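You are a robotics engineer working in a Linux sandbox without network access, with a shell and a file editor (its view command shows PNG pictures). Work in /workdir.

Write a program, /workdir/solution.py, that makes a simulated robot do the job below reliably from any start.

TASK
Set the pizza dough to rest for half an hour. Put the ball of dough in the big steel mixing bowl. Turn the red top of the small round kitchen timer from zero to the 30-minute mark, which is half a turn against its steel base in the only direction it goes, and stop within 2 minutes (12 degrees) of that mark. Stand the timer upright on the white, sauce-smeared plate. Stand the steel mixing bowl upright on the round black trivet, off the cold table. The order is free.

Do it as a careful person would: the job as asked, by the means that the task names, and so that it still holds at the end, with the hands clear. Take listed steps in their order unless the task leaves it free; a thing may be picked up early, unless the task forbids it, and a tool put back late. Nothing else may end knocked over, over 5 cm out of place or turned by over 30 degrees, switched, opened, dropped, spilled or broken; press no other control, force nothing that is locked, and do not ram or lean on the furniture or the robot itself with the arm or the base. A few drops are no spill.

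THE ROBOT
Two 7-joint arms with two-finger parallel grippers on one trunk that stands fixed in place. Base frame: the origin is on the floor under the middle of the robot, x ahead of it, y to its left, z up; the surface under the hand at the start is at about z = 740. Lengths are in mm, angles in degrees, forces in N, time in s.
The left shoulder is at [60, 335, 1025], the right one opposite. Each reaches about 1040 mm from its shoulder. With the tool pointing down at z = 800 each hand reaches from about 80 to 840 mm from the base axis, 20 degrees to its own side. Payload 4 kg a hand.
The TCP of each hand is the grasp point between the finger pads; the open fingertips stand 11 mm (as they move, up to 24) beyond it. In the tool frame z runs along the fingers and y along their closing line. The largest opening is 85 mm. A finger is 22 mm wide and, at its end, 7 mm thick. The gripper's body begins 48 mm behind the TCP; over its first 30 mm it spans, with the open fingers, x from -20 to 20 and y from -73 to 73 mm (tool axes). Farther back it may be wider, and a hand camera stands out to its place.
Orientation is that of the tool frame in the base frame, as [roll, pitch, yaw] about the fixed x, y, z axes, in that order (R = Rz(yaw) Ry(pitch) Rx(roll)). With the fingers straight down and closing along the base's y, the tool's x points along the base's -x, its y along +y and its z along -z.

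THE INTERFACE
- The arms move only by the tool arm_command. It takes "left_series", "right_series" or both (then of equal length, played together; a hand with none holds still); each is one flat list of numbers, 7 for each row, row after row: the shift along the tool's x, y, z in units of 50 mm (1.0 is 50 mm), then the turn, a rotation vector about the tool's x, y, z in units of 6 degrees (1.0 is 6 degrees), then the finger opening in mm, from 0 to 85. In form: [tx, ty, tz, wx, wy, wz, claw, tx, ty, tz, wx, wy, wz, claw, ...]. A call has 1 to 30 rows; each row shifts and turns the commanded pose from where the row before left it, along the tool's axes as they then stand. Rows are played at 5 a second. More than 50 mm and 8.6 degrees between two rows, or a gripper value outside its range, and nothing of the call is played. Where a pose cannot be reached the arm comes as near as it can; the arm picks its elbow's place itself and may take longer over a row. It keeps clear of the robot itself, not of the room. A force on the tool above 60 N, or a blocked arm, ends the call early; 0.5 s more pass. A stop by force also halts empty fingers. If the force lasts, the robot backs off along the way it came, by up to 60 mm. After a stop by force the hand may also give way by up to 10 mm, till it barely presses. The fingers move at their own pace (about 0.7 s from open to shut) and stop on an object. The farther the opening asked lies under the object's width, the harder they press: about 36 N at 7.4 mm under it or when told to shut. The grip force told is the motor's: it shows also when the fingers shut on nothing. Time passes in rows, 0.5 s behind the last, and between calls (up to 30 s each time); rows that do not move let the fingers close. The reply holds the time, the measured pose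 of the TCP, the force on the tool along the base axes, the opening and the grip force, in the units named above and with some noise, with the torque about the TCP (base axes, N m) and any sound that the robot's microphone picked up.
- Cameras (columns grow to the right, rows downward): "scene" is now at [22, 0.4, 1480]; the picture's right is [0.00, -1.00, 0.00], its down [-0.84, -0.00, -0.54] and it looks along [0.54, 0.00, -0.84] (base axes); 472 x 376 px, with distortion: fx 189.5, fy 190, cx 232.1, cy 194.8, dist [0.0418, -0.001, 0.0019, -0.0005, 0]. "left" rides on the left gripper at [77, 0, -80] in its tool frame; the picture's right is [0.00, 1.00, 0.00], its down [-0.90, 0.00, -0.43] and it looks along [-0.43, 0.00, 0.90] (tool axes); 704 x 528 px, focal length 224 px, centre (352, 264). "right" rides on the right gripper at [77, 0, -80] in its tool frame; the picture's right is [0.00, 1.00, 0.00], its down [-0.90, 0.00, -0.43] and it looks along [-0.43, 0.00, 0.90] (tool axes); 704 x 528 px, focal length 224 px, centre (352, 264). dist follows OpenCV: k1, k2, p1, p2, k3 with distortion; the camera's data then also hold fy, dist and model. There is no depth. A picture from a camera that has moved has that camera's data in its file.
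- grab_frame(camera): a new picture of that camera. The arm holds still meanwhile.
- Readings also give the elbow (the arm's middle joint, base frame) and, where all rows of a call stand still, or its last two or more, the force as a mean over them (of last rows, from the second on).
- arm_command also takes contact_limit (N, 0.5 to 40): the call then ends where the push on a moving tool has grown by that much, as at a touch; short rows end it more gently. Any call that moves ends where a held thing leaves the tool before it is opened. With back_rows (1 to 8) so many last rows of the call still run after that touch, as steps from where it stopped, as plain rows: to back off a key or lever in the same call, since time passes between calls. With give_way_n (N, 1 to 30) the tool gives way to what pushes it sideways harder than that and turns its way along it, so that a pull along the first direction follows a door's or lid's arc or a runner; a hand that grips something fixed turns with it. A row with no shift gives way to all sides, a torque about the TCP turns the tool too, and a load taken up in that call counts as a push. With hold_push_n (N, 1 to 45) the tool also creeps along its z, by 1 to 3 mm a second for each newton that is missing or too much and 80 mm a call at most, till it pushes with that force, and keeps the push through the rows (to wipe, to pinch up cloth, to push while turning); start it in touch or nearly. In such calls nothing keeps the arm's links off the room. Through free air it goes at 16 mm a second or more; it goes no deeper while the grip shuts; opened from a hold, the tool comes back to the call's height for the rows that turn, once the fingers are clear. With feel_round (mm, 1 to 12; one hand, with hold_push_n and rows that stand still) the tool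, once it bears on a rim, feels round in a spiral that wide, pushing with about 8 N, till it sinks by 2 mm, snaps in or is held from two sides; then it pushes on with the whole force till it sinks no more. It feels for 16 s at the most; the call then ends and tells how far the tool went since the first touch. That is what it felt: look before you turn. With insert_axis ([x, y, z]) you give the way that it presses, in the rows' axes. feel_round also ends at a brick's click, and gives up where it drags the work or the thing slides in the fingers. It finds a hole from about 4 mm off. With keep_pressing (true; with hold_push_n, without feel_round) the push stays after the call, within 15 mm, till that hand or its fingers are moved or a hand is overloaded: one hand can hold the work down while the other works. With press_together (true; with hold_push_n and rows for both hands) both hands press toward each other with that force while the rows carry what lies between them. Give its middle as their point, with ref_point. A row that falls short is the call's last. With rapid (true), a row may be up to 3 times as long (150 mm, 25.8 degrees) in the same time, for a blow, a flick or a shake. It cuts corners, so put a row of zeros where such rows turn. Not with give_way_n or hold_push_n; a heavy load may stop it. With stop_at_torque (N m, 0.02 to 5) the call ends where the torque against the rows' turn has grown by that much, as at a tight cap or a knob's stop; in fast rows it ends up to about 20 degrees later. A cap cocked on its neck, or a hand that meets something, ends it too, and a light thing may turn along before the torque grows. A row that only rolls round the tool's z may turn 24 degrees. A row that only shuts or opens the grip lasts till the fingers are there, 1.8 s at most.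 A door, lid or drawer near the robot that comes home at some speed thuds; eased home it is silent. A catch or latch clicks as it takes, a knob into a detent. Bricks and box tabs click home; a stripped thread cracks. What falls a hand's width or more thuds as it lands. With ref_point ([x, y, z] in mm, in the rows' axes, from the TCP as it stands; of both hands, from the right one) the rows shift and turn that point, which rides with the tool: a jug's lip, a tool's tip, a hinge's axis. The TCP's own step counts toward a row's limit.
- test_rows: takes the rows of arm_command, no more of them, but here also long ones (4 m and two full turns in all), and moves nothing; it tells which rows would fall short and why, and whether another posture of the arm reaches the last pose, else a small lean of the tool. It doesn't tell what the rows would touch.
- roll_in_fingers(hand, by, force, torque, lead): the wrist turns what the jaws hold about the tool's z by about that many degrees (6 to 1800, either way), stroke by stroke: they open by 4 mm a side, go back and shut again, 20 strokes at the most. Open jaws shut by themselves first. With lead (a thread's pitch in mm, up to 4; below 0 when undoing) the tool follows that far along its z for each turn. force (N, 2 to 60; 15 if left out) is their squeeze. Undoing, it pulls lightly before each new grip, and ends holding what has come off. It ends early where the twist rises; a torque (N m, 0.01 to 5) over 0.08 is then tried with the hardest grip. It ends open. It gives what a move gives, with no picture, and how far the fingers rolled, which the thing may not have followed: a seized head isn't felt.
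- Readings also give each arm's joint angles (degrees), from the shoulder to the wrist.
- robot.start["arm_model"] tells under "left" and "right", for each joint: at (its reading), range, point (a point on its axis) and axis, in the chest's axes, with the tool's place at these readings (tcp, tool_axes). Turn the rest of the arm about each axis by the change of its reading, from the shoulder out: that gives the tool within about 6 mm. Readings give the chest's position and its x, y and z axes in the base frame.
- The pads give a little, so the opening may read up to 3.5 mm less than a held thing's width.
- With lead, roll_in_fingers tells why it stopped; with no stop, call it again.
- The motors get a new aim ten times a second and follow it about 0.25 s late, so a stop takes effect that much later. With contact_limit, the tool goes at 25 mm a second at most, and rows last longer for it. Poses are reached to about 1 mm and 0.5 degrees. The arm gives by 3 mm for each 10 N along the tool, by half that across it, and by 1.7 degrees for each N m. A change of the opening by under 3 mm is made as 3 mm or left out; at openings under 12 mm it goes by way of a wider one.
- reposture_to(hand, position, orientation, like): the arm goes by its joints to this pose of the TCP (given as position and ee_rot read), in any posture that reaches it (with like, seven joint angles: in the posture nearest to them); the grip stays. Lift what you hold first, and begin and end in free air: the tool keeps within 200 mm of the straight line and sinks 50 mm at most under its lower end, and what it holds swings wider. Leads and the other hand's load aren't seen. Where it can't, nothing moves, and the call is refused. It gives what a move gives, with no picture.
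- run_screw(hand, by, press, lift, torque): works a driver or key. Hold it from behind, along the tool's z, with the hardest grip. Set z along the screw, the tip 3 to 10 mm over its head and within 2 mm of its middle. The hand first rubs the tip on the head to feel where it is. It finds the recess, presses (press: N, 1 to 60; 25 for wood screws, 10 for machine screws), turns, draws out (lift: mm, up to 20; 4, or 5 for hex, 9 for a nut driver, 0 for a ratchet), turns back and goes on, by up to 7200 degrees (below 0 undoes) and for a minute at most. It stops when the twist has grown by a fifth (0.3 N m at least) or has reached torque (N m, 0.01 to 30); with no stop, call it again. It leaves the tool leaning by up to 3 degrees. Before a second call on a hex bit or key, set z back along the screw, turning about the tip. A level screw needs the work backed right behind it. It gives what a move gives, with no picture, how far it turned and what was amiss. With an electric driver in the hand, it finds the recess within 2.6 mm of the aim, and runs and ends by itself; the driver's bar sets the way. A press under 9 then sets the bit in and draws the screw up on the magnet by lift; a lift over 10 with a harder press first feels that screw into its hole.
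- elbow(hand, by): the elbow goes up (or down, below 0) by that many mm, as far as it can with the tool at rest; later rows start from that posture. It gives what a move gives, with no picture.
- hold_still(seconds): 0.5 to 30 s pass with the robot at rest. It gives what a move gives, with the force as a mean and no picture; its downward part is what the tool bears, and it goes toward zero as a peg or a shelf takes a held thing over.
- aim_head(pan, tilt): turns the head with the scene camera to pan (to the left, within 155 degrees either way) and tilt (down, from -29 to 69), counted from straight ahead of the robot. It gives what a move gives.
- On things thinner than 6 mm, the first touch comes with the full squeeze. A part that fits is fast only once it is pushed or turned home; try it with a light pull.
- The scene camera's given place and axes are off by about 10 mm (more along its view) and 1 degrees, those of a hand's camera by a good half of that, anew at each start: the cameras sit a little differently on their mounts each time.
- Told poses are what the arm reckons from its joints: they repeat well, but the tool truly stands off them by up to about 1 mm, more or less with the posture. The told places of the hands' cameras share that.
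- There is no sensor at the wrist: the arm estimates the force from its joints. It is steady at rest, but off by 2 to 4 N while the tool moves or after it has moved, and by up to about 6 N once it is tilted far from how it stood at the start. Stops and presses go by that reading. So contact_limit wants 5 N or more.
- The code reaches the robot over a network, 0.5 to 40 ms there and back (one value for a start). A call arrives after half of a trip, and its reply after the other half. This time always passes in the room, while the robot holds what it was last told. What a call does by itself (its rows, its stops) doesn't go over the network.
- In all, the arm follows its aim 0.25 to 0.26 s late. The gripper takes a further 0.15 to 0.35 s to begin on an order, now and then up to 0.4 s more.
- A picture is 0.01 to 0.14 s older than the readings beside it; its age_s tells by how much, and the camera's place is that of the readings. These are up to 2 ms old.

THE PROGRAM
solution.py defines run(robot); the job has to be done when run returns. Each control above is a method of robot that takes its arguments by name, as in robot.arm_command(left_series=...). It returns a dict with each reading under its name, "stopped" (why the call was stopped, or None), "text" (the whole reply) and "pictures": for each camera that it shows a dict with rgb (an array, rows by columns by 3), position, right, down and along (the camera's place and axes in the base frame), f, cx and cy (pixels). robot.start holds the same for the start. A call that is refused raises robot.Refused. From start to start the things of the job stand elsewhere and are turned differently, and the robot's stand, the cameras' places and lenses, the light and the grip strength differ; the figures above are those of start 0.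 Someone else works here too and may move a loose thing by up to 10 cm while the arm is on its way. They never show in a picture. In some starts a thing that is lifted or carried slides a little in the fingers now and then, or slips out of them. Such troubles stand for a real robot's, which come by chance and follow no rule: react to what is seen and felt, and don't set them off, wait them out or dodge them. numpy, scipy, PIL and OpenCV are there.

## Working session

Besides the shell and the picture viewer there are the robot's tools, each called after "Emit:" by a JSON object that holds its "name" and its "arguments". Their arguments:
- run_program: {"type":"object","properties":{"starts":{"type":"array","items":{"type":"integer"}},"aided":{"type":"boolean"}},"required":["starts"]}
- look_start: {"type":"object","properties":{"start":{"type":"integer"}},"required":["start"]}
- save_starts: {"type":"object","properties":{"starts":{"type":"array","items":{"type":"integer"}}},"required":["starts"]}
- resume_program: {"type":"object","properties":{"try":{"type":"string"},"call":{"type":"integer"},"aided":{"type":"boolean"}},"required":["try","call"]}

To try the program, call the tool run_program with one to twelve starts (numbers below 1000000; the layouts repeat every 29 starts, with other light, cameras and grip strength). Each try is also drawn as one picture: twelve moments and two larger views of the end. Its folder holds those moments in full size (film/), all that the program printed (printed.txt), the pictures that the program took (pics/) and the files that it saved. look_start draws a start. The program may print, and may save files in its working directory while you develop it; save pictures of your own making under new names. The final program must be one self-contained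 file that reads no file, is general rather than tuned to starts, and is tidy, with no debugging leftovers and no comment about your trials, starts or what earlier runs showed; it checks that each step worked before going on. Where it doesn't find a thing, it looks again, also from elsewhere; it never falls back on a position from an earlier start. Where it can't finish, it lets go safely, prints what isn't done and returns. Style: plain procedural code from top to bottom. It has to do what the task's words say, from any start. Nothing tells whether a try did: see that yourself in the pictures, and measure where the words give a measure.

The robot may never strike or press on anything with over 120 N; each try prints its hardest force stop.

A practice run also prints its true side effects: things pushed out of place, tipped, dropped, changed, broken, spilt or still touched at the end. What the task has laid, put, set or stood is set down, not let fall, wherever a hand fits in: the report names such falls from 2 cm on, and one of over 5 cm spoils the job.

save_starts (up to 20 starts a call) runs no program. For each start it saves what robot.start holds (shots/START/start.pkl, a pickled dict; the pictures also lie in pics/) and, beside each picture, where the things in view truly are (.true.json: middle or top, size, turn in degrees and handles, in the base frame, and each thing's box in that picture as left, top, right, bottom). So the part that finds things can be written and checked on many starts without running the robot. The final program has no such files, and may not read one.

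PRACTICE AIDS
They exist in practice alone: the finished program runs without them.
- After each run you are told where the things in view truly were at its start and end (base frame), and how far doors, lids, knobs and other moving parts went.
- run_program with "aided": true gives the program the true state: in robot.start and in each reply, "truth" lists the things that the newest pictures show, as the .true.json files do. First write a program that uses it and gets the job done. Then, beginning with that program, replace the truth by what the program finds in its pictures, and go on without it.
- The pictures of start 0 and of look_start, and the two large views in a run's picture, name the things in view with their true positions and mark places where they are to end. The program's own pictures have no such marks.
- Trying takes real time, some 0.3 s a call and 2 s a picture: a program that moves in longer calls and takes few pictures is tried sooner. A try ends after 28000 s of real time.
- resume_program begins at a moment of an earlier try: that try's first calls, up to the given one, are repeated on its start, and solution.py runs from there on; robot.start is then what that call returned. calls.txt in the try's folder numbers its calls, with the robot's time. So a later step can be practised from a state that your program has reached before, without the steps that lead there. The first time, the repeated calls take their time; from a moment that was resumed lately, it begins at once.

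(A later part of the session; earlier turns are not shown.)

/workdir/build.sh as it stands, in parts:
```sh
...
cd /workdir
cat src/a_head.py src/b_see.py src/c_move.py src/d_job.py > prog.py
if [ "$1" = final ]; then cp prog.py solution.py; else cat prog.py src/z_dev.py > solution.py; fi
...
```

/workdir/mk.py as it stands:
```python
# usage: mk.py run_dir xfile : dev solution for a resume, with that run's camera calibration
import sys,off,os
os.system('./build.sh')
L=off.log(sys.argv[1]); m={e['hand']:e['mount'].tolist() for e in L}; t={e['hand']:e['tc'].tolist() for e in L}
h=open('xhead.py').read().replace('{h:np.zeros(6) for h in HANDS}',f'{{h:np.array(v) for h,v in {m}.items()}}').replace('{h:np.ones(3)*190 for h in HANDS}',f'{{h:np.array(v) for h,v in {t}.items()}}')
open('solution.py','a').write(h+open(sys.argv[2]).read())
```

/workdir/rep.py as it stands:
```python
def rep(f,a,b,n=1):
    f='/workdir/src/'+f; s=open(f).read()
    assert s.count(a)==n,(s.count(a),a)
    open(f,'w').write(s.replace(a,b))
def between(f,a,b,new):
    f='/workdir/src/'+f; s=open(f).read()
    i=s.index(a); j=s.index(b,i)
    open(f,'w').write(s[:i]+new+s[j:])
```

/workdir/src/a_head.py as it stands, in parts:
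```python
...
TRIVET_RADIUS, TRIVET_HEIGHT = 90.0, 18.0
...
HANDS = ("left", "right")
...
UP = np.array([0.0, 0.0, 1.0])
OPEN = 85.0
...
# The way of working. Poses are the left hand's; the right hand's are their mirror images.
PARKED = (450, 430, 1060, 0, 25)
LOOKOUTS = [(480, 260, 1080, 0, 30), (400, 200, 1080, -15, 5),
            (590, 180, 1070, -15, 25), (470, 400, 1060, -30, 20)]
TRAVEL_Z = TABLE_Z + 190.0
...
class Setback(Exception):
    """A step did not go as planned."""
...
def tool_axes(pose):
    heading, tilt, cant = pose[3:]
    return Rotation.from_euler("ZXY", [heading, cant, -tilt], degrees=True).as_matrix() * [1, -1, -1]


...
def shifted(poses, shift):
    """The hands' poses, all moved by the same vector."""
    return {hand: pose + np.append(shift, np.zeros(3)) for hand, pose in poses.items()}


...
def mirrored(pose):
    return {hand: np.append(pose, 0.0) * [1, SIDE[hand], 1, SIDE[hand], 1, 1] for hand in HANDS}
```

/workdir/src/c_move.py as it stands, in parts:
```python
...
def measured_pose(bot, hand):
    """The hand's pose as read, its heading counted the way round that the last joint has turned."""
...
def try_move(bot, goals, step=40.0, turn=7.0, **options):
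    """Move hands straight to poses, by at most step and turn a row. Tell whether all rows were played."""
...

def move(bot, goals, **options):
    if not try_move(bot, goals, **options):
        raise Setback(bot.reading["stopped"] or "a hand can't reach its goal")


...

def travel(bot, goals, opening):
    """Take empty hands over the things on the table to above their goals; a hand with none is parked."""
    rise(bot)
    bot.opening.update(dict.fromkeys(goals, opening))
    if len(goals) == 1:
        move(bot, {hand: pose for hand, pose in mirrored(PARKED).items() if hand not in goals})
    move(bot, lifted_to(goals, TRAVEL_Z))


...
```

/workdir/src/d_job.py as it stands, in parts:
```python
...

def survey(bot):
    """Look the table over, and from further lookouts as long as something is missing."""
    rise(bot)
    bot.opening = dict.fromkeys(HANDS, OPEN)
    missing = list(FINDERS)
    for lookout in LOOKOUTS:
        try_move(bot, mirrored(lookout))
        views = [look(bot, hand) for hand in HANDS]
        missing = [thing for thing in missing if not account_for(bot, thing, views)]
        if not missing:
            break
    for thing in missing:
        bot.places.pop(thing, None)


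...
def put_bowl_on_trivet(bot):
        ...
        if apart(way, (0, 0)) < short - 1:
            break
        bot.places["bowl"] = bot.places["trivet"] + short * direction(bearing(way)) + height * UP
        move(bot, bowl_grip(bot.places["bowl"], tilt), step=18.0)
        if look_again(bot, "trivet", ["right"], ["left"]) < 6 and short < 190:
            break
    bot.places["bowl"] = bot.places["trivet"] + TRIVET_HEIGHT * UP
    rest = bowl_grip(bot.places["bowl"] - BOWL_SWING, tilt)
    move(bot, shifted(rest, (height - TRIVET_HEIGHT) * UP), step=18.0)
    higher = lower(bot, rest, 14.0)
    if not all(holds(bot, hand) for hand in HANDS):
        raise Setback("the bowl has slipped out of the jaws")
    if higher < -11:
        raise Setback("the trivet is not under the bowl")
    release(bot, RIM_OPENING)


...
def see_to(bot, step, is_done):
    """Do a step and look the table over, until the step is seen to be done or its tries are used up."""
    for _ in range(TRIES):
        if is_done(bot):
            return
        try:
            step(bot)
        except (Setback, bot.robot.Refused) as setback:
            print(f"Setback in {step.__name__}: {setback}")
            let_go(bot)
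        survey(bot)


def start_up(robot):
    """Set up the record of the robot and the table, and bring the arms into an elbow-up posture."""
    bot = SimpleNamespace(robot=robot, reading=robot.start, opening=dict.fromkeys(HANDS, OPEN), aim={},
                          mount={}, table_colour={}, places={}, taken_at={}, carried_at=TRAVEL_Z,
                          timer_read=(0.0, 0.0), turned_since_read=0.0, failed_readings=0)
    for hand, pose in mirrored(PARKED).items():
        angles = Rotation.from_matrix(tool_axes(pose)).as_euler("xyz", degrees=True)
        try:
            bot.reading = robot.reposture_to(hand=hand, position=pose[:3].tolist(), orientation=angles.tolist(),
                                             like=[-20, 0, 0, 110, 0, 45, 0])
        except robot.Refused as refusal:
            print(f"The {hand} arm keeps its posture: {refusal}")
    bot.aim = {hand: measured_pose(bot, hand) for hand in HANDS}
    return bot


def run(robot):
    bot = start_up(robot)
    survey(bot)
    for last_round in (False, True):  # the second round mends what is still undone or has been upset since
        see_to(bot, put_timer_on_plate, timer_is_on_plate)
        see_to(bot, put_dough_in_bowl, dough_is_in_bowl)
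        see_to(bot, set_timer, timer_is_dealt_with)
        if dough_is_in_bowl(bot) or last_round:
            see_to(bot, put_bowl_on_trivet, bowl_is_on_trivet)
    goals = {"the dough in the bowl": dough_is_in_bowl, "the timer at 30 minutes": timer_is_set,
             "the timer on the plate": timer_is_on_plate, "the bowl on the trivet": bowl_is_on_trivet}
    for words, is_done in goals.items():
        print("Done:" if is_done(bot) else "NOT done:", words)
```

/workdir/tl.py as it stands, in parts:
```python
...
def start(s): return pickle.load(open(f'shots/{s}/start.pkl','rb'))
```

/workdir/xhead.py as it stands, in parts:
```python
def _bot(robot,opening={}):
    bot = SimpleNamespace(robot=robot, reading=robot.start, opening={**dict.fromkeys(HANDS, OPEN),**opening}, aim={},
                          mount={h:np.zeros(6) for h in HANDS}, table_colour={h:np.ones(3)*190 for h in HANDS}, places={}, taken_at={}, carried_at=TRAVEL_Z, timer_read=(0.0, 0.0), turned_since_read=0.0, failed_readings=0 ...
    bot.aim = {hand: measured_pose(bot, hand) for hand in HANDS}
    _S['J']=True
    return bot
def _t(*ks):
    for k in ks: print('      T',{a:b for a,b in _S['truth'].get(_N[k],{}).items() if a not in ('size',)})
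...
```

```bash
cd /workdir && grep -v "^     " runs/014_start12/printed.txt | grep " J\[" | sed -e 's/F\[[^]]*\]//g' | cut -c1-300 | sed -n 88,104p; echo; for d in runs/01[2-5]_start*; do grep " J\[" $d/printed.txt | grep " survey " | sed -e 's/F\[[^]]*\]//g' -e 's/gap [0-9./]*//g' -e 's/[LR] \[[^]]*\]//g' | awk -v d=$d '{print d, $0}' | cut -c1-200; done | head -70
```

```text
#133 t195.1 survey L [ 480.7  259.4 1080.6]  gap 85.1/0.1 J[ -80.8    9.9 -103.7  109.9   28.    46.4  -35.4] R [ 479.3 -260.  1079.4]  gap 85.1/0.0 J[  7.3  -3.2  -6.6 111.1   9.3  43.3 -18.9]
#136 t199.7 travel<close_in<put_bowl_on_trivet L [726.  448.7 930.6]  gap 60.5/0.0 J[-56.8  57.6 -64.3  88.2  42.5  25.5 -16.5] R [722.3 172.4 930.2]  gap 59.9/0.0 J[ 41.7  52.6   0.4  61.9  29.4  24.8 -71.8] T[764.0, 311.0, 802.0]/0
#139 t202.7 close_in<put_bowl_on_trivet L [726.8 450.  896. ]  gap 60.5/0.1 J[-55.8  59.7 -60.8  89.6  43.9  21.2 -16.5] R [723.3 175.1 893.5]  gap 59.9/0.0 J[ 43.1  55.4   3.1  63.1  29.7  20.8 -74.2] T[764.0, 311.0, 802.0]/0
#142 t205.8 close_in<put_bowl_on_trivet L [764.5 434.4 852.9]  gap 60.5/0.0 J[-49.1  64.4 -56.2  84.3  46.   18.6 -17.8] R [761.1 193.  849.9]  gap 59.9/0.1 J[ 40.9  64.5   0.7  51.1  28.7  23.4 -71. ] T[764.0, 311.0, 802.0]/0
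#143 t207.5 set_jaws<take_hold<put_bowl_on_trivet L [764.  437.7 851.4]  gap 18.4/37.7 J[-48.5  63.4 -54.7  84.7  46.7  18.  -18.2] R [762.5 188.6 847.8]  gap 18.4/37.6 J[ 41.3  65.1   1.   49.2  28.5  26.5 -70.9] T[761.0, 315.0, 803.0]/1
#144 t208.5 draw<put_bowl_on_trivet L [749.  441.6 851.2]  gap 18.4/37.1 J[-50.3  62.5 -54.6  87.5  46.8  16.5 -18. ] R [748.5 192.3 848.4]  gap 18.7/38.0 J[ 43.1  63.8   2.9  52.2  28.7  25.2 -73. ] T[747.0, 318.0, 803.0]/1
#145 t210.0 lift<put_bowl_on_trivet L [747.9 442.1 890.4]  gap 18.4/37.6 J[-51.8  60.2 -59.2  86.3  46.6  22.  -18.6] R [748.2 192.9 887.2]  gap 18.4/37.5 J[ 41.6  61.2  -1.   50.6  30.1  29.7 -71.1] T[746.0, 319.0, 842.0]/1
#146 t213.6 put_bowl_on_trivet L [812.7 183.5 889.7]  gap 18.0/37.8 J[ -9.9  52.1 -30.7  79.8  44.4  12.4 -47.8] R [811.4 -65.7 888.1]  gap 18.7/38.1 J[ 11.3  51.7 -14.   73.5  30.7  13.7 -51.6] T[812.0, 60.0, 843.0]/2
#148 t214.8 put_bowl_on_trivet L [821.3 138.  888.8]  gap 18.0/37.4 J[ -3.   52.9 -27.1  76.   43.1  13.9 -50.9] R [ 821.  -111.1  888.4]  gap 18.7/37.7 J[  4.2  52.  -18.8  74.5  31.1  13.3 -46.5] T[821.0, 14.0, 843.0]/2
#150 t217.2 put_bowl_on_trivet L [852.2  -4.7 887. ]  gap 17.6/38.3 J[ 13.7  61.3 -23.9  55.1  42.1  25.8 -56. ] R [ 852.7 -253.6  890.2]  gap 19.3/37.0 J[-17.5  57.5 -36.9  70.4  35.1  19.2 -30.6] T[853.0, -129.0, 843.0]/2
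#151 t219.5 lower<put_bowl_on_trivet L [851.5  -5.5 865.8]  gap 16.4/37.5 J[ 15.2  62.6 -21.2  55.2  42.8  24.5 -57. ] R [ 853.2 -254.   869.9]  gap 18.4/37.6 J[-16.8  58.9 -35.2  70.8  35.   17.1 -30.4] T[850.0, -130.0, 822.0]/2 stopped in row 9 (right hand): the force on the tool changed by as muc
#152 t220.9 set_jaws<release<put_bowl_on_trivet L [852.9  -4.8 866.4]  gap 59.9/0.0 J[ 14.5  62.6 -21.8  55.6  42.2  23.4 -57.2] R [ 853.4 -253.6  870.3]  gap 60.5/0.1 J[-17.3  59.  -35.5  71.2  34.8  16.3 -30.4] T[851.0, -132.0, 820.0]/0
#153 t222.2 rise<release<put_bowl_on_trivet L [852.8  -3.9 930.6]  gap 59.9/0.1 J[ 13.4  58.9 -25.7  52.3  39.3  30.9 -52.2] R [ 852.5 -255.2  930.2]  gap 60.5/0.0 J[-18.7  55.1 -39.3  68.6  32.4  23.5 -28.2] T[851.0, -132.0, 820.0]/0
#154 t226.1 survey L [ 480.2  260.7 1078.8]  gap 85.1/0.0 J[-23.5  -3.  -35.4 110.6   6.5  42.6 -15.8] R [ 481.1 -261.1 1081. ]  gap 85.1/0.0 J[-39.   -3.3 -49.6 109.8   4.7  43.  -13.7]

runs/014_start1 #3 t16.6 survey    J[  5.   -3.2  -9.2 111.2  10.2  43.1 -20. ]    J[ 15.3  -3.4   1.  111.2  10.3  43.4 -20.1]
runs/014_start1 #21 t45.1 survey    J[  5.   -3.2  -9.4 111.3  10.4  43.1 -20.4]    J[  9.4  -3.2  -4.4 111.1   9.3  43.2 -19.1]
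runs/014_start1 #42 t82.8 survey    J[ -1.5  -3.  -14.7 110.7   8.2  43.2 -17.9]    J[  8.8  -3.3  -4.8 110.9   8.9  43.6 -18.1]
runs/014_start1 #45 t86.0 survey    J[  4.2   4.6 -18.5  96.    2.2  74.7  -8.2]    J[13.7  4.  -8.1 96.2  1.1 74.9 -6.7]
runs/014_start1 #48 t88.2 survey    J[  4.2  17.  -15.7  88.    7.7  51.   -6.9]    J[11.2 16.3 -6.1 88.2  2.8 50.9 -2.7]
runs/014_start1 #51 t91.2 survey    J[-31.2   6.  -10.7 101.4 -16.7  60.7  57.4]    J[-21.4   5.7   0.1 101.4 -18.   61.6  58.6]
runs/014_start1 #55 t94.9 survey    J[-29.5  -3.2 -41.  110.5   5.8  42.5 -15.2]    J[-19.6  -2.8 -32.  110.1   7.   43.4 -16.5]
runs/014_start1 #58 t97.4 survey    J[-25.7   7.5 -52.6  95.6   7.2  74.6 -13.1]    J[-11.9   5.6 -36.4  95.6   4.4  74.9 -10.1]
runs/014_start1 #61 t99.6 survey    J[-16.8  22.1 -46.9  87.5  24.8  53.5 -20.3]    J[ -8.6  19.4 -34.2  87.4  17.2  52.5 -14.2]
runs/014_start1 #64 t102.0 survey    J[-74.3  13.3 -63.9 100.5  -1.7  58.3  43.2]    J[-53.2   7.9 -35.7 100.6 -12.2  60.   53.5]
runs/014_start1 #68 t104.8 survey    J[-75.6 -14.2 -72.6 110.  -19.   44.9   9.9]    J[-62.4  -6.9 -67.7 109.9  -4.6  42.8  -4.2]
runs/014_start1 #71 t107.3 survey    J[-96.3 -15.3 -97.9  95.2 -16.4  77.8  15.3]    J[-39.4  13.5 -73.7  95.   14.9  76.5 -21.2]
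runs/014_start1 #74 t109.9 survey    J[-122.9  -28.  -111.4   87.   -38.9   61.    31.5]    J[-24.1  26.7 -61.3  87.   35.1  57.6 -27.9]
runs/014_start1 #77 t112.8 survey    J[-148.1  -13.6 -111.   100.5  -33.5   68.9   76.6]    J[-81.2  31.  -91.7  99.5  25.6  63.6  16.8]
runs/014_start1 #81 t116.2 survey    J[-83.7 -22.4 -70.7 109.9 -33.6  50.5  24.1]    J[ -99.2    4.7 -114.9  109.8   16.6   43.8  -23.4]
runs/014_start1 #84 t119.0 survey    J[-95.5 -21.8 -88.7  94.9 -23.9  81.3  23.6]    J[-103.3  -10.9 -109.8   94.9  -11.4   76.7   10.2]
runs/014_start1 #87 t121.2 survey    J[-120.6  -31.  -105.    87.2  -44.    63.6   35.1]    J[-127.1  -24.6 -120.1   87.1  -32.9   58.1   27.6]
runs/014_start1 #90 t123.4 survey    J[-145.6  -15.7 -105.6  100.4  -36.4   71.1   79.1]    J[-153.1  -11.9 -117.6   99.9  -31.2   68.5   74.6]
runs/014_start1 #198 t256.9 survey    J[-89.3 -29.8 -67.2 110.2 -44.   57.1  34.3]    J[-82.8 -21.1 -70.7 109.9 -32.3  50.   23.2]
runs/014_start1 #201 t259.5 survey    J[-95.4 -28.5 -80.   95.7 -30.9  85.1  32. ]    J[-94.9 -21.1 -89.   95.  -23.1  81.   22.7]
runs/014_start1 #204 t261.5 survey    J[-118.7  -35.5  -97.1   87.3  -50.7   68.2   39.5]    J[-121.4  -31.  -105.6   86.7  -44.    64.4   35.3]
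runs/014_start1 #207 t263.9 survey    J[-143.1  -18.7  -99.5  100.5  -39.8   73.6   82.7]    J[-145.9  -15.9 -105.9  100.   -36.1   71.4   79.3]
runs/014_start1 #211 t266.8 survey    J[-93.4 -35.5 -63.8 110.8 -51.1  63.2  41.3]    J[-84.3 -22.9 -70.4 109.8 -34.4  51.3  25.2]
runs/014_start1 #214 t269.4 survey    J[-97.1 -33.7 -75.   95.7 -35.6  89.1  37.8]    J[-95.2 -22.7 -87.1  95.1 -25.   81.9  25. ]
runs/014_start1 #217 t271.4 survey    J[-118.   -38.8  -91.6   87.6  -55.7   71.9   43. ]    J[-120.5  -31.8 -103.7   86.9  -45.2   64.8   35.8]
runs/014_start1 #220 t273.6 survey    J[-141.3  -21.4  -94.5  100.9  -42.9   75.8   85.8]    J[-145.2  -16.1 -104.8  100.3  -36.6   71.4   79.8]
runs/014_start1 #224 t276.5 survey    J[-96.8 -39.7 -61.5 110.5 -55.2  68.5  45.2]    J[-86.7 -26.  -69.1 109.8 -38.8  54.   29.4]
runs/014_start1 #227 t279.0 survey    J[-98.8 -37.2 -71.7  95.8 -38.8  92.2  41.5]    J[-95.1 -25.4 -83.8  95.2 -27.6  83.5  28. ]
runs/014_start1 #230 t280.8 survey    J[-118.1  -42.1  -87.3   87.   -59.3   75.9   44.6]    J[-119.9  -33.1 -101.2   87.   -47.5   66.3   37.5]
runs/014_start1 #233 t283.2 survey    J[-141.2  -24.6  -90.6  100.6  -45.9   79.2   88.7]    J[-144.3  -17.3 -102.5  100.2  -38.    72.6   81. ]
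runs/014_start1 #237 t286.1 survey    J[-100.1  -43.3  -59.4  110.3  -58.5   73.8   48.3]    J[-90.1 -30.3 -67.1 109.7 -44.6  58.5  35. ]
runs/014_start1 #240 t288.5 survey    J[-100.3  -40.8  -68.3   95.9  -41.7   95.3   45.1]    J[-96.  -29.1 -79.8  95.1 -31.3  86.1  32.4]
runs/014_start1 #243 t290.5 survey    J[-118.3  -45.3  -82.9   87.2  -63.4   79.8   47. ]    J[-119.2  -35.7  -97.1   86.8  -51.    69.1   39.6]
runs/014_start1 #246 t293.5 survey    J[-140.9  -28.   -86.8  100.3  -48.7   82.4   91.3]    J[-143.2  -18.9  -99.6  100.2  -39.9   73.9   82.8]
runs/014_start1 #250 t297.3 survey    J[-96.9 -39.3 -61.7 110.8 -55.4  68.2  45.6]    J[-94.2 -35.7 -63.8 110.2 -51.4  64.4  41.9]
runs/014_start1 #253 t299.8 survey    J[-99.1 -37.4 -71.7  95.7 -39.   92.5  42. ]    J[-98.  -34.2 -75.   95.  -36.   90.5  38.3]
runs/014_start1 #256 t302.4 survey    J[-117.8  -41.7  -87.2   87.8  -59.7   75.2   45.2]    J[-118.2  -39.5  -90.8   87.3  -56.6   72.8   43.3]
runs/014_start1 #259 t305.4 survey    J[-141.1  -24.6  -90.8  100.5  -45.9   78.9   88.5]    J[-141.4  -22.   -94.5  100.3  -42.8   76.4   85.4]
runs/014_start1 #279 t336.1 survey    J[-87.7 -27.3 -68.7 109.5 -40.5  55.6  30.8]    J[-100.   -42.4  -60.   109.7  -57.8   73.4   47.8]
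runs/014_start12 #3 t18.3 survey    J[  4.2  -3.3  -9.4 111.1   9.1  43.2 -18.8]    J[ 15.3  -3.5   1.  111.6  10.7  42.9 -20.6]
runs/014_start12 #21 t48.6 survey    J[  4.1  -3.5  -9.6 111.5   9.4  42.5 -18.8]    J[  8.4  -3.   -5.6 110.9   9.6  43.5 -19.4]
runs/014_start12 #42 t86.0 survey    J[ -1.1  -3.  -15.  110.8   9.6  43.1 -19.6]    J[  7.9  -3.   -6.3 110.8   9.6  43.6 -19.5]
runs/014_start12 #133 t195.1 survey    J[ -80.8    9.9 -103.7  109.9   28.    46.4  -35.4]    J[  7.3  -3.2  -6.6 111.1   9.3  43.3 -18.9]
runs/014_start12 #154 t226.1 survey    J[-23.5  -3.  -35.4 110.6   6.5  42.6 -15.8]    J[-39.   -3.3 -49.6 109.8   4.7  43.  -13.7]
runs/014_start18 #3 t16.1 survey    J[  1.8  -3.  -11.8 110.7   9.1  43.5 -19.1]    J[ 13.8  -3.7  -0.4 111.5  10.   43.  -19.8]
runs/014_start18 #21 t45.5 survey    J[  2.1  -3.3 -11.5 111.3   9.   42.8 -18.6]    J[ 65.5  -6.7  46.1 112.6  20.   44.8 -29. ]
runs/014_start18 #46 t84.9 survey    J[-13.1  -3.2 -26.  110.9   7.6  42.6 -17.5]    J[ 58.1  -5.8  39.7 112.7  18.3  44.1 -27.7]
runs/014_start18 #137 t187.4 survey    J[-11.5  -3.  -24.6 110.6   8.2  43.  -18.3]    J[ 87.7 -12.1  62.5 112.7  29.9  48.  -38.2]
runs/014_start18 #228 t301.0 survey    J[-10.   -3.2 -22.8 111.    8.   42.7 -17.6]    J[ 94.  -14.1  65.8 112.4  34.2  50.1 -42.8]
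runs/014_start18 #400 t530.6 survey    J[ -8.7  -3.2 -21.2 111.    7.5  42.5 -17.3]    J[ 96.6 -16.2  66.7 112.4  36.5  51.4 -44.6]
runs/014_start18 #572 t758.6 survey    J[ -7.3  -3.  -19.9 110.8   7.8  43.  -17.4]    J[ 93.9 -14.4  65.5 112.3  34.4  50.5 -42.7]
runs/014_start18 #575 t760.9 survey    J[ -1.2   4.4 -23.7  96.2   2.5  74.4  -8.2]    J[129.  -15.2  93.   97.6  17.3  77.7 -23.3]
runs/014_start18 #593 t789.0 survey    J[ -9.7  -3.3 -22.1 111.    7.5  42.6 -16.9]    J[ 89.5 -12.6  63.3 112.7  31.4  48.6 -39.9]
runs/014_start18 #765 t1017.4 survey    J[ -8.2  -3.4 -20.9 111.2   7.9  42.4 -17.5]    J[ 98.  -17.2  67.1 112.3  37.8  52.3 -45.8]
runs/014_start18 #947 t1254.9 survey    J[ -7.1  -3.4 -19.5 111.3   7.9  42.4 -17.3]    J[ 92.9 -14.5  64.7 112.9  34.6  49.9 -42.9]
runs/014_start18 #1119 t1488.5 survey    J[ -5.8  -3.3 -17.9 111.1   7.3  42.6 -16.4]    J[103.2 -20.5  67.6 112.6  43.4  55.6 -51.8]
runs/014_start18 #1291 t1717.2 survey    J[ -4.7  -3.5 -17.  111.4   8.   42.1 -17.3]    J[ 95.6 -15.8  65.7 112.9  36.8  51.1 -45.4]
runs/014_start18 #1311 t1746.1 survey    J[ -82.1    8.9 -103.9  109.7 -154.2  -46.2  146.3]    J[-27.4  -2.9 -39.9 110.    7.1  43.4 -16.9]
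runs/014_start19 #3 t15.6 survey    J[ 13.8  -3.4  -0.3 111.2  10.2  43.3 -20. ]    J[ -5.   -3.1 -18.3 110.6   8.4  43.3 -18.3]
runs/014_start19 #21 t43.0 survey    J[ 12.9  -3.4  -1.3 111.2   9.7  43.4 -19.5]    J[ -9.5  -3.1 -22.3 110.7   7.4  43.1 -16.7]
runs/014_start19 #44 t81.6 survey    J[  4.9  -3.3  -8.8 111.4   9.2  42.7 -18.7]    J[ -8.   -3.  -21.2 110.5   8.   43.5 -17.2]
runs/014_start19 #180 t237.7 survey    J[  4.7  -3.2  -8.8 111.1   8.9  43.  -18.7]    J[-64.9  -7.9 -69.2 110.1  -6.3  42.7  -2.6]
runs/014_start19 #183 t240.2 survey    J[  9.9   4.  -12.1  96.6   1.5  74.3  -6.9]    J[-39.5  14.3 -74.9  95.3  16.   76.5 -22.5]
runs/014_start19 #186 t242.1 survey    J[ 8.4 16.4 -9.8 88.5  4.6 50.3 -4. ]    J[-24.2  26.9 -61.5  87.4  35.6  57.2 -28.3]
runs/014_start19 #189 t244.4 survey    J[-25.5   5.8  -3.9 101.8 -17.8  60.7  58.8]    J[-82.   31.3 -92.5 100.4  26.   62.8  16.4]
runs/014_start19 #193 t247.2 survey    J[-21.7  -3.2 -33.2 110.8   5.9  42.4 -15.3]    J[ -98.4    4.3 -114.   109.9   16.2   43.7  -23.3]
runs/014_start19 #214 t279.3 survey    J[111.5  17.6 118.6 112.8 -24.2  47.2  16.1]    J[ -86.6  -26.2  -69.4  109.6  141.2  -54.  -151.4]
runs/014_start24 #3 t16.0 survey    J[ -6.7  -2.9 -19.9 110.6   8.1  43.3 -17.9]    J[ 15.1  -3.5   0.4 111.6  11.1  43.  -21. ]
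runs/014_start24 #15 t37.2 survey    J[ -5.3  -2.9 -18.7 110.7   8.5  43.2 -18.4]    J[ 14.3  -3.3  -0.5 111.   10.8  43.8 -20.7]
runs/014_start24 #34 t65.5 survey    J[ -4.7  -3.2 -17.7 110.9   7.8  42.9 -17.5]    J[ 15.1  -3.5   0.7 111.   10.3  43.9 -20.2]
```

```bash
cd /workdir && cp -r src src_v2 && python - <<'E'
from rep import rep, between
rep('src/a_head.py','''PARKED = (450, 430, 1060, 0, 25)
''','''PARKED, PARKED_JOINTS = (450, 430, 1060, 0, 25), [-20, 0, 0, 110, 0, 45, 0]
''',1)
rep('src/c_move.py','''def move(bot, goals, **options):
    if not try_move(bot, goals, **options):
        raise Setback(bot.reading["stopped"] or "a hand can't reach its goal")
''','''def move(bot, goals, slack=0.0, **options):
    """A move that must not be stopped, nor fall short by more than the slack."""
    if not try_move(bot, goals, **options):
        if bot.reading["stopped"] or any(np.linalg.norm(bot.aim[hand] - goals[hand]) > slack for hand in goals):
            raise Setback(bot.reading["stopped"] or "a hand can't reach its goal")
''',1)
rep('src/c_move.py','''def travel(bot, goals, opening):
''','''def untwist(bot):
    """Park each raised, empty arm whose rolling joints have wound up, with its elbow up and those joints centred."""
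    for hand, pose in mirrored(PARKED).items():
        if np.abs(bot.reading[hand + "_joint angles"][2::2]).max() > 40:
            angles = Rotation.from_matrix(tool_axes(pose)).as_euler("xyz", degrees=True)
            try:
                bot.reading = bot.robot.reposture_to(hand=hand, position=pose[:3].tolist(),
                                                     orientation=angles.tolist(), like=PARKED_JOINTS)
            except bot.robot.Refused as refusal:
                print(f"The {hand} arm keeps its posture: {refusal}")
        bot.aim[hand] = measured_pose(bot, hand)


def travel(bot, goals, opening):
''',1)
rep('src/d_job.py','''    move(bot, shifted(rest, (height - TRIVET_HEIGHT) * UP), step=18.0)
''','''    move(bot, shifted(rest, (height - TRIVET_HEIGHT) * UP), slack=12.0, step=18.0)
''',1)
rep('src/d_job.py','''            return
        try:
            step(bot)
''','''            return
        untwist(bot)
        try:
            step(bot)
''',1)
s=open('src/d_job.py').read()
a=s.index('def start_up(robot):'); b=s.index('    survey(bot)\n    for last_round')
s=s[:a]+'''def run(robot):
    bot = SimpleNamespace(robot=robot, reading=robot.start, opening=dict.fromkeys(HANDS, OPEN), aim={},
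                          mount={}, table_colour={}, places={}, taken_at={}, carried_at=TRAVEL_Z,
                          timer_read=(0.0, 0.0), turned_since_read=0.0, failed_readings=0)
    untwist(bot)
'''+s[b:]
open('src/d_job.py','w').write(s)
import pickle,glob,numpy as np
print([ (round(s['left_joint angles'][6]),round(s['right_joint angles'][6])) for s in (pickle.load(open(f,'rb')) for f in glob.glob('shots/*/start.pkl'))])
E
grep -v "^     " runs/026_start99/printed.txt | sed -n 54,57p | cut -c1-200
cat > x6.py <<'E'
def _run(robot):
    bot=_bot(robot)
    print(robot.start['left_joint angles'],robot.start['right_joint angles'])
    survey(bot); see_to(bot,put_bowl_on_trivet,bowl_is_on_trivet); _t('bowl','trivet')
E
python mk.py runs/026_start99 x6.py
```

```text
#79 t139.0 read_timer<set_timer L [628.3  17.2 806. ] F[ 0.4 -1.1  0.8] gap 85.1/0.0 T[627.0, 20.0, 763.0]/0
#81 t140.7 rise<survey L [628.6  18.3 930.8] F[ 1.3  0.2 -1. ] gap 85.1/0.1
#82 t144.9 survey L [ 480.   259.6 1079.3] F[ 1.6 -0.7  1.5] gap 85.1/0.1 R [ 481.2 -261.9 1079.8] F[ 1.3 -1.4 -1.4] gap 85.1/0.1
#85 t149.7 travel<close_in<put_bowl_on_trivet L [724.9 448.2 929.6] F[ 1.3 -0.4  1.7] gap 60.5/0.1 R [725.6 172.3 933.1] F[ 0.9 -1.3 -0.9] gap 60.1/0.0 T[764.0, 311.0, 802.0]/0Traceback (most recent call last):
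  File "<stdin>", line 2, in <module>
  File "/workdir/rep.py", line 2, in rep
    f='/workdir/src/'+f; s=open(f).read()
                           ~~~~^^^
FileNotFoundError: [Errno 2] No such file or directory: '/workdir/src/src/a_head.py'
```

```bash
cd /workdir && python - <<'E'
from rep import rep, between
rep('a_head.py','''PARKED = (450, 430, 1060, 0, 25)
''','''PARKED, PARKED_JOINTS = (450, 430, 1060, 0, 25), [-20, 0, 0, 110, 0, 45, 0]
''',1)
rep('c_move.py','''def move(bot, goals, **options):
    if not try_move(bot, goals, **options):
        raise Setback(bot.reading["stopped"] or "a hand can't reach its goal")
''','''def move(bot, goals, slack=0.0, **options):
    """A move that must not be stopped, nor fall short by more than the slack."""
    if not try_move(bot, goals, **options):
        if bot.reading["stopped"] or any(np.linalg.norm(bot.aim[hand] - goals[hand]) > slack for hand in goals):
            raise Setback(bot.reading["stopped"] or "a hand can't reach its goal")
''',1)
rep('c_move.py','''def travel(bot, goals, opening):
''','''def untwist(bot):
    """Park each raised, empty arm whose rolling joints have wound up, with its elbow up and those joints centred."""
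    for hand, pose in mirrored(PARKED).items():
        if np.abs(bot.reading[hand + "_joint angles"][2::2]).max() > 40:
            angles = Rotation.from_matrix(tool_axes(pose)).as_euler("xyz", degrees=True)
            try:
                bot.reading = bot.robot.reposture_to(hand=hand, position=pose[:3].tolist(),
                                                     orientation=angles.tolist(), like=PARKED_JOINTS)
            except bot.robot.Refused as refusal:
                print(f"The {hand} arm keeps its posture: {refusal}")
        bot.aim[hand] = measured_pose(bot, hand)


def travel(bot, goals, opening):
''',1)
rep('d_job.py','''    move(bot, shifted(rest, (height - TRIVET_HEIGHT) * UP), step=18.0)
''','''    move(bot, shifted(rest, (height - TRIVET_HEIGHT) * UP), slack=12.0, step=18.0)
''',1)
rep('d_job.py','''            return
        try:
            step(bot)
''','''            return
        untwist(bot)
        try:
            step(bot)
''',1)
s=open('src/d_job.py').read()
a=s.index('def start_up(robot):'); b=s.index('    survey(bot)\n    for last_round')
s=s[:a]+'''def run(robot):
    bot = SimpleNamespace(robot=robot, reading=robot.start, opening=dict.fromkeys(HANDS, OPEN), aim={},
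                          mount={}, table_colour={}, places={}, taken_at={}, carried_at=TRAVEL_Z,
                          timer_read=(0.0, 0.0), turned_since_read=0.0, failed_readings=0)
    untwist(bot)
'''+s[b:]
open('src/d_job.py','w').write(s)
import pickle,glob,numpy as np
print([ (round(s['left_joint angles'][6]),round(s['right_joint angles'][6])) for s in (pickle.load(open(f,'rb')) for f in glob.glob('shots/*/start.pkl'))])
E
python mk.py runs/026_start99 x6.py
```

```text
[(150, 144), (157, 147), (151, 142), (150, 142), (143, 133), (148, 146), (148, 142), (157, 146), (150, 144), (151, 142), (142, 146), (148, 143), (154, 147), (144, 144), (147, 141), (146, 143), (155, 142), (152, 144), (145, 145), (146, 148), (134, 146), (151, 144), (158, 140), (158, 142), (159, 138), (133, 143), (152, 143), (149, 144), (145, 153), (156, 143), (150, 140), (146, 142), (149, 150), (-148, 142), (148, 149), (148, 150), (150, 147), (162, 145), (153, 146), (154, 145)]
```

Emit:
{"name": "resume_program", "arguments": {"try": "026_start99", "call": 82, "aided": true}}

```text
start 99: the program ran to its end; ended at 182 s after 25 calls; force stops 0; side effects: none; picture: runs/027_start99/film.png
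truly, at the start (base frame, mm): dough ball middle [870.0, 50.0, 765.0]; steel mixing bowl middle [764.0, 311.0, 802.0], turned 72.0 degrees; dial middle [513.0, 212.0, 788.0], turned to 0.0 degrees (shut 0.0, open 355.0); kitchen timer middle [513.0, 212.0, 757.0], turned -91.0 degrees; side plate middle [620.0, 25.0, 750.0], turned 174.0 degrees; trivet middle [850.0, -130.0, 749.0], turned -90.0 degrees
truly, at the end (base frame, mm): dough ball middle [843.0, -143.0, 790.0]; steel mixing bowl middle [849.0, -140.0, 820.0], turned 77.0 degrees; dial middle [627.0, 20.0, 794.0], turned to 174.8 degrees (shut 0.0, open 355.0); kitchen timer middle [627.0, 20.0, 763.0], turned -94.0 degrees; side plate middle [620.0, 25.0, 750.0], turned 174.0 degrees; trivet middle [850.0, -130.0, 749.0], turned -90.0 degrees; kitchen scale tare button middle [754.0, -375.0, 759.0], slid to -0.0 (shut 0.0, open 2.0)
truly, parts that move: dial turns from 0 (shut) to 355 (open) degrees: 0 at the start, 0 to 182 on the way, 174.8 at the end; kitchen scale tare button slides from 0 (shut) to 2 (open) mm: -0 at the start, -0 to -0 on the way, -0 at the end
```

```bash
cd /workdir && grep -v "^     " runs/027_start99/printed.txt | sed -e 's/F\[[^]]*\]//g' | cut -c1-340; grep -n "read_dial\|turn_cap" runs/026_start99/printed.txt | cut -c1-220
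```

```text
[118.9, 13.3, 121.6, 113.0, -16.9, 44.7, 9.5] [-4.6, -3.1, -17.0, 111.0, 7.4, 42.6, -16.5]
#1 t145.6 survey L [ 480.3  261.1 1080.5]  gap 85.1/0.1 J[118.2  13.5 121.  112.6 -16.4  45.1   9. ] R [ 480.8 -259.8 1080.1]  gap 85.1/0.0 J[ -4.2  -3.  -17.9 110.9   9.2  42.8 -19.1]
#4 t152.3 untwist L [ 450.6  430.7 1060.1]  gap 85.1/0.1 J[  2.4  -3.3  23.  112.6 -10.3  47.4  26.2]
#5 t156.2 travel<close_in<put_bowl_on_trivet L [723.7 447.5 929.6]  gap 60.5/0.2 J[-18.4  39.4   9.1  90.5 -70.4  39.8  69. ] R [724.7 170.2 930.8]  gap 60.1/0.2 J[ 36.8  53.4 -10.2  60.9  42.8  28.4 -79.1] T[764.0, 311.0, 802.0]/0
#8 t159.1 close_in<put_bowl_on_trivet L [726.5 450.7 893.9]  gap 60.5/0.2 J[-20.1  42.9   6.7  91.3 -74.6  37.4  75.2] R [727.4 174.3 895.1]  gap 60.1/0.1 J[ 38.2  56.2  -7.2  61.4  43.7  24.8 -81.9] T[764.0, 311.0, 802.0]/0
#11 t162.2 close_in<put_bowl_on_trivet L [764.2 434.1 851.5]  gap 60.5/0.0 J[-18.2  49.7   4.9  85.9 -77.3  34.1  76. ] R [765.  192.8 851.6]  gap 60.1/0.0 J[ 37.1  65.5  -9.4  49.1  42.1  27.2 -77. ] T[764.0, 311.0, 802.0]/0
#12 t163.7 set_jaws<take_hold<put_bowl_on_trivet L [763.9 438.5 850.7]  gap 18.7/34.5 J[-17.7  49.5   5.4  86.2 -77.   32.9  76.3] R [766.5 188.8 850. ]  gap 19.6/35.2 J[ 37.2  65.8  -9.3  48.6  42.1  28.3 -76.8] T[763.0, 314.0, 803.0]/0
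#13 t165.2 lift<put_bowl_on_trivet L [762.8 438.7 893.6]  gap 18.0/34.8 J[-16.   45.5   8.4  84.8 -70.5  36.2  68. ] R [765.3 188.  892.6]  gap 19.6/34.5 J[ 36.3  63.  -12.1  46.7  40.2  33.3 -72.2] T[761.0, 312.0, 844.0]/1
#14 t168.7 put_bowl_on_trivet L [813.5 181.  892.5]  gap 16.7/34.9 J[ 13.5  47.9  12.6  80.2 -67.1  21.   42.5] R [817.5 -69.3 893.5]  gap 19.1/34.3 J[  7.1  52.9 -21.4  72.1  42.5  16.5 -58.4] T[816.0, 52.0, 843.0]/5
#16 t169.8 put_bowl_on_trivet L [821.6 139.6 892.1]  gap 16.5/34.8 J[ 19.3  49.8  16.4  76.8 -64.1  21.3  34.4] R [ 825.5 -110.8  893.6]  gap 19.6/34.6 J[  1.1  53.3 -25.2  73.   42.   16.2 -53.3] T[824.0, 10.0, 842.0]/6
#18 t172.2 put_bowl_on_trivet L [842.2  -6.2 890.3]  gap 16.5/34.7 J[ 36.6  59.9  32.9  59.  -54.8  28.6   4.3] R [ 845.5 -256.2  894.3]  gap 19.6/35.0 J[-19.9  57.7 -41.2  72.   43.5  20.3 -36.6] T[845.0, -136.0, 842.0]/6
#19 t174.2 lower<put_bowl_on_trivet L [841.  -10.2 876.9]  gap 9.2/33.7 J[ 35.7  60.6  30.5  59.3 -55.3  27.1   7.1] R [ 847.1 -257.8  875.8]  gap 19.1/34.5 J[-19.2  59.  -39.6  71.9  43.6  18.9 -36.3] T[845.0, -137.0, 824.0]/5 stopped in row 7 (right hand): the force on the tool changed by as much as was asked; the commanded pose now lie
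#20 t175.7 lower<put_bowl_on_trivet L [844.3 -13.  876.7]  gap 7.9/34.5 J[ 33.6  59.9  25.5  61.1 -57.6  22.7  12. ] R [ 849.1 -259.5  870.7]  gap 19.1/35.3 J[-19.2  59.6 -39.2  71.6  43.   18.3 -36.5] T[845.0, -138.0, 823.0]/3 stopped in row 5 (left hand): the force on the tool changed by as much as was asked; the commanded pose now lies
#21 t177.4 set_jaws<release<put_bowl_on_trivet L [845.2 -12.1 876.2]  gap 60.1/0.0 J[ 34.3  60.1  26.6  61.1 -57.4  22.5  10.3] R [ 849.3 -258.9  872.8]  gap 60.1/0.1 J[-19.2  59.5 -39.3  71.6  43.   18.3 -36.4] T[849.0, -140.0, 820.0]/0
#22 t178.7 rise<release<put_bowl_on_trivet L [845.3 -12.1 928.9]  gap 60.1/0.0 J[ 35.9  57.1  31.4  58.6 -53.5  28.7   4.1] R [ 849.  -258.7  932.1]  gap 60.1/0.1 J[-20.5  55.9 -43.7  68.8  39.9  25.6 -33.3] T[849.0, -140.0, 820.0]/0
#23 t182.2 survey L [ 479.1  259.1 1082.1]  gap 85.1/0.0 J[ 81.  -10.2  57.8 112.4  26.2  47.1 -35.1] R [ 479.1 -259.5 1079. ]  gap 85.1/0.1 J[-52.6  -4.8 -61.1 110.2   0.7  42.4 -10.2]
END clock 182.2 calls 25 cpu 2.6
93:#53 t101.6 turn_cap<set_timer L [621.6  21.2 805.8] F[-0.6 -0.5  1.5] gap 85.1/0.1 T[621.0, 23.0, 763.0]/0
94:#54 t102.4 turn_cap<set_timer L [621.5  21.5 805.4] F[-0.7 -0.7  1.5] gap 85.1/0.1 T[621.0, 23.0, 763.0]/0
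95:#55 t104.2 set_jaws<turn_cap<set_timer L [621.3  21.5 805.7] F[-1.  -1.4  2. ] gap 61.2/34.7 T[622.0, 23.0, 763.0]/0
96:#56 t105.7 turn_cap<set_timer L [622.4  21.1 805.2] F[-8.4  2.3 23.7] gap 61.2/35.0 T[623.0, 22.0, 763.0]/0
97:#57 t111.1 turn_cap<set_timer L [626.   20.4 804.4] F[-1.2  1.4 26.8] gap 61.2/35.2 T[626.0, 20.0, 763.0]/0
98:#58 t112.7 set_jaws<turn_cap<set_timer L [626.3  20.3 804.4] F[-0.8 -0.7 -0.3] gap 85.1/0.1 T[627.0, 20.0, 763.0]/0
99:#59 t114.4 rise<turn_cap<set_timer L [621.1  21.9 910.4] F[ 1.2 -0.8 -0.1] gap 85.1/0.0 T[627.0, 20.0, 763.0]/0
100:#60 t115.1 rise<turn_cap<set_timer L [621.4  21.9 930.3] F[-0.3 -1.4  0.4] gap 85.1/0.1 T[627.0, 20.0, 763.0]/0
122:     read_dial -> 180.0 179.1
296:#186 t316.9 turn_cap<set_timer L [629.1  19.7 804.3] F[ 1.4 -0.6  0.8] gap 84.7/0.0 T[627.0, 20.0, 763.0]/0
297:#187 t317.6 turn_cap<set_timer L [629.2  19.5 804.5] F[0.2 0.4 0. ] gap 84.7/0.0 T[627.0, 20.0, 763.0]/0
298:#188 t319.4 set_jaws<turn_cap<set_timer L [628.8  19.6 804.6] F[ 0.   0.3 -0.1] gap 61.6/34.1 T[627.0, 21.0, 763.0]/0
299:#189 t320.9 turn_cap<set_timer L [630.7  18.6 804.4] F[-8.1  2.9 26.4] gap 61.6/34.9 T[629.0, 20.0, 763.0]/0
300:#190 t322.0 turn_cap<set_timer L [631.5  17.2 804.1] F[-4.8  1.5 22.9] gap 61.6/35.1 T[630.0, 19.0, 763.0]/0
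301:#191 t323.6 set_jaws<turn_cap<set_timer L [631.5  17.6 804.1] F[ 0.   0.4 -0.2] gap 85.1/0.0 T[630.0, 20.0, 763.0]/0
302:#192 t325.3 rise<turn_cap<set_timer L [629.1  19.9 911.8] F[ 0.7 -0.4  0.4] gap 85.1/0.0 T[630.0, 20.0, 763.0]/0
303:#193 t326.0 rise<turn_cap<set_timer L [628.7  19.9 929. ] F[ 0.2 -1.3 -0.2] gap 85.1/0.1 T[630.0, 20.0, 763.0]/0
325:     read_dial -> 183.0 182.3
```

```bash
cd /workdir && for d in runs/01[67]_start* runs/026_start* runs/027*; do echo -n "$d: "; grep "put_bowl_on_trivet" $d/printed.txt | grep -v "close_in\|release" | python -c "
import sys,re
o=[]
for l in sys.stdin:
    g=re.findall(r'gap ([0-9.]+)/',l); t=re.findall(r'\]/(\d+)',l)
    if len(g)==2: o.append(f\"{l.split()[2][:4]} {float(g[0]):.0f},{float(g[1]):.0f}/{t[0] if t else ''}\")
print(' | '.join(o[:9]))"; done
```

```text
runs/016_start61: set_ 20,18/1 | lift 20,18/2 | put_ 20,18/2 | put_ 20,18/2 | put_ 19,18/4 | lowe 19,17/4
runs/016_start62: set_ 21,21/3 | lift 21,19/5 | put_ 21,20/5 | put_ 21,20/5 | put_ 21,20/5 | lowe 20,19/5
runs/016_start64: set_ 22,22/1 | lift 21,18/3 | put_ 21,18/3 | put_ 21,18/3 | put_ 21,18/3 | lowe 21,18/3
runs/016_start66: set_ 20,19/1 | lift 20,18/2 | put_ 20,18/1 | put_ 20,18/1 | put_ 20,18/1 | lowe 20,18/1
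runs/016_start69: set_ 18,19/0 | lift 18,19/0 | put_ 18,19/1 | put_ 18,19/1 | put_ 18,20/2 | lowe 17,19/2
runs/016_start71: set_ 18,18/0 | lift 18,18/0 | put_ 18,18/1 | put_ 18,18/1 | put_ 18,19/1 | lowe 17,18/1
runs/016_start72: set_ 20,20/1 | lift 20,19/1 | put_ 20,19/1 | put_ 19,19/1 | put_ 19,19/2 | lowe 18,19/2
runs/016_start73: set_ 19,19/0 | lift 18,19/0 | put_ 18,19/2 | put_ 18,19/2 | put_ 18,19/3 | lowe 17,18/3
runs/016_start75: set_ 19,18/1 | lift 19,17/2 | put_ 18,17/1 | put_ 18,17/1 | put_ 18,18/1 | lowe 18,17/1
runs/016_start76: set_ 18,22/4 | lift 18,22/4 | put_ 18,21/6 | put_ 11,21/7 | put_ 10,20/7 | lowe 8,20/6 | lowe 7,20/5
runs/016_start78: set_ 20,20/1 | lift 20,19/1 | put_ 19,20/2 | put_ 18,20/2 | put_ 18,20/2 | lowe 18,20/2
runs/016_start84: set_ 18,18/1 | draw 18,18/1 | lift 18,17/1 | put_ 18,17/2 | put_ 18,17/2 | put_ 18,18/2 | lowe 18,17/1
runs/017_start103: set_ 18,19/0 | lift 18,18/0 | put_ 18,18/1 | put_ 18,19/2 | put_ 17,19/2 | lowe 17,18/2
runs/017_start108: set_ 19,19/1 | lift 19,18/1 | put_ 19,18/1 | put_ 19,18/1 | put_ 19,18/1 | lowe 19,18/1
runs/017_start109: set_ 18,19/1 | lift 18,19/1 | put_ 18,20/1 | put_ 18,20/2 | put_ 18,19/2 | lowe 17,19/2
runs/017_start110: set_ 20,20/1 | lift 20,18/2 | put_ 19,18/2 | put_ 19,18/2 | put_ 19,18/2 | lowe 19,17/2
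runs/017_start112: set_ 20,20/1 | lift 20,20/1 | put_ 19,20/2 | put_ 19,20/2 | put_ 19,20/2 | lowe 19,20/2
runs/017_start87: set_ 21,19/3 | lift 21,18/4 | put_ 21,18/4 | put_ 21,18/4 | put_ 20,18/6 | lowe 20,18/5
runs/017_start89: set_ 18,19/0 | lift 19,19/1 | put_ 18,19/1 | put_ 18,19/1 | put_ 18,19/1 | lowe 18,18/1
runs/017_start92: set_ 19,20/0 | lift 19,20/0 | put_ 18,20/1 | put_ 18,20/2 | put_ 17,20/3 | lowe 16,20/2
runs/017_start94: set_ 18,18/0 | lift 18,18/0 | put_ 18,18/1 | put_ 18,18/1 | put_ 17,18/2 | lowe 17,18/2
runs/017_start96: set_ 18,19/0 | lift 18,19/0 | put_ 18,18/1 | put_ 18,18/1 | put_ 18,18/2 | lowe 18,18/1
runs/017_start97: set_ 20,19/1 | lift 20,19/1 | put_ 20,19/1 | put_ 19,19/1 | put_ 19,19/1 | lowe 18,19/1
runs/017_start99: set_ 20,20/0 | draw 20,20/0 | lift 19,19/1 | put_ 18,20/3 | put_ 18,20/3 | put_ 18,20/3 | lowe 17,20/3
runs/026_start11025: set_ 19,18/1 | lift 18,19/1 | put_ 18,19/1 | put_ 18,19/2 | put_ 18,19/2 | lowe 18,18/2
runs/026_start7037: set_ 18,21/2 | lift 20,20/4 | put_ 18,21/4 | put_ 18,21/4 | put_ 17,21/4 | lowe 16,20/4
runs/026_start99: set_ 19,20/0 | draw 19,20/0 | lift 18,20/1 | put_ 18,20/2 | put_ 18,20/2 | put_ 18,20/2 | set_ 18,19/0 | lift 18,19/0 | put_ 18,19/1
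runs/027_start99: set_ 19,20/0 | lift 18,20/1 | put_ 17,19/5 | put_ 16,20/6 | put_ 16,20/6 | lowe 9,19/5 | lowe 8,19/3
```

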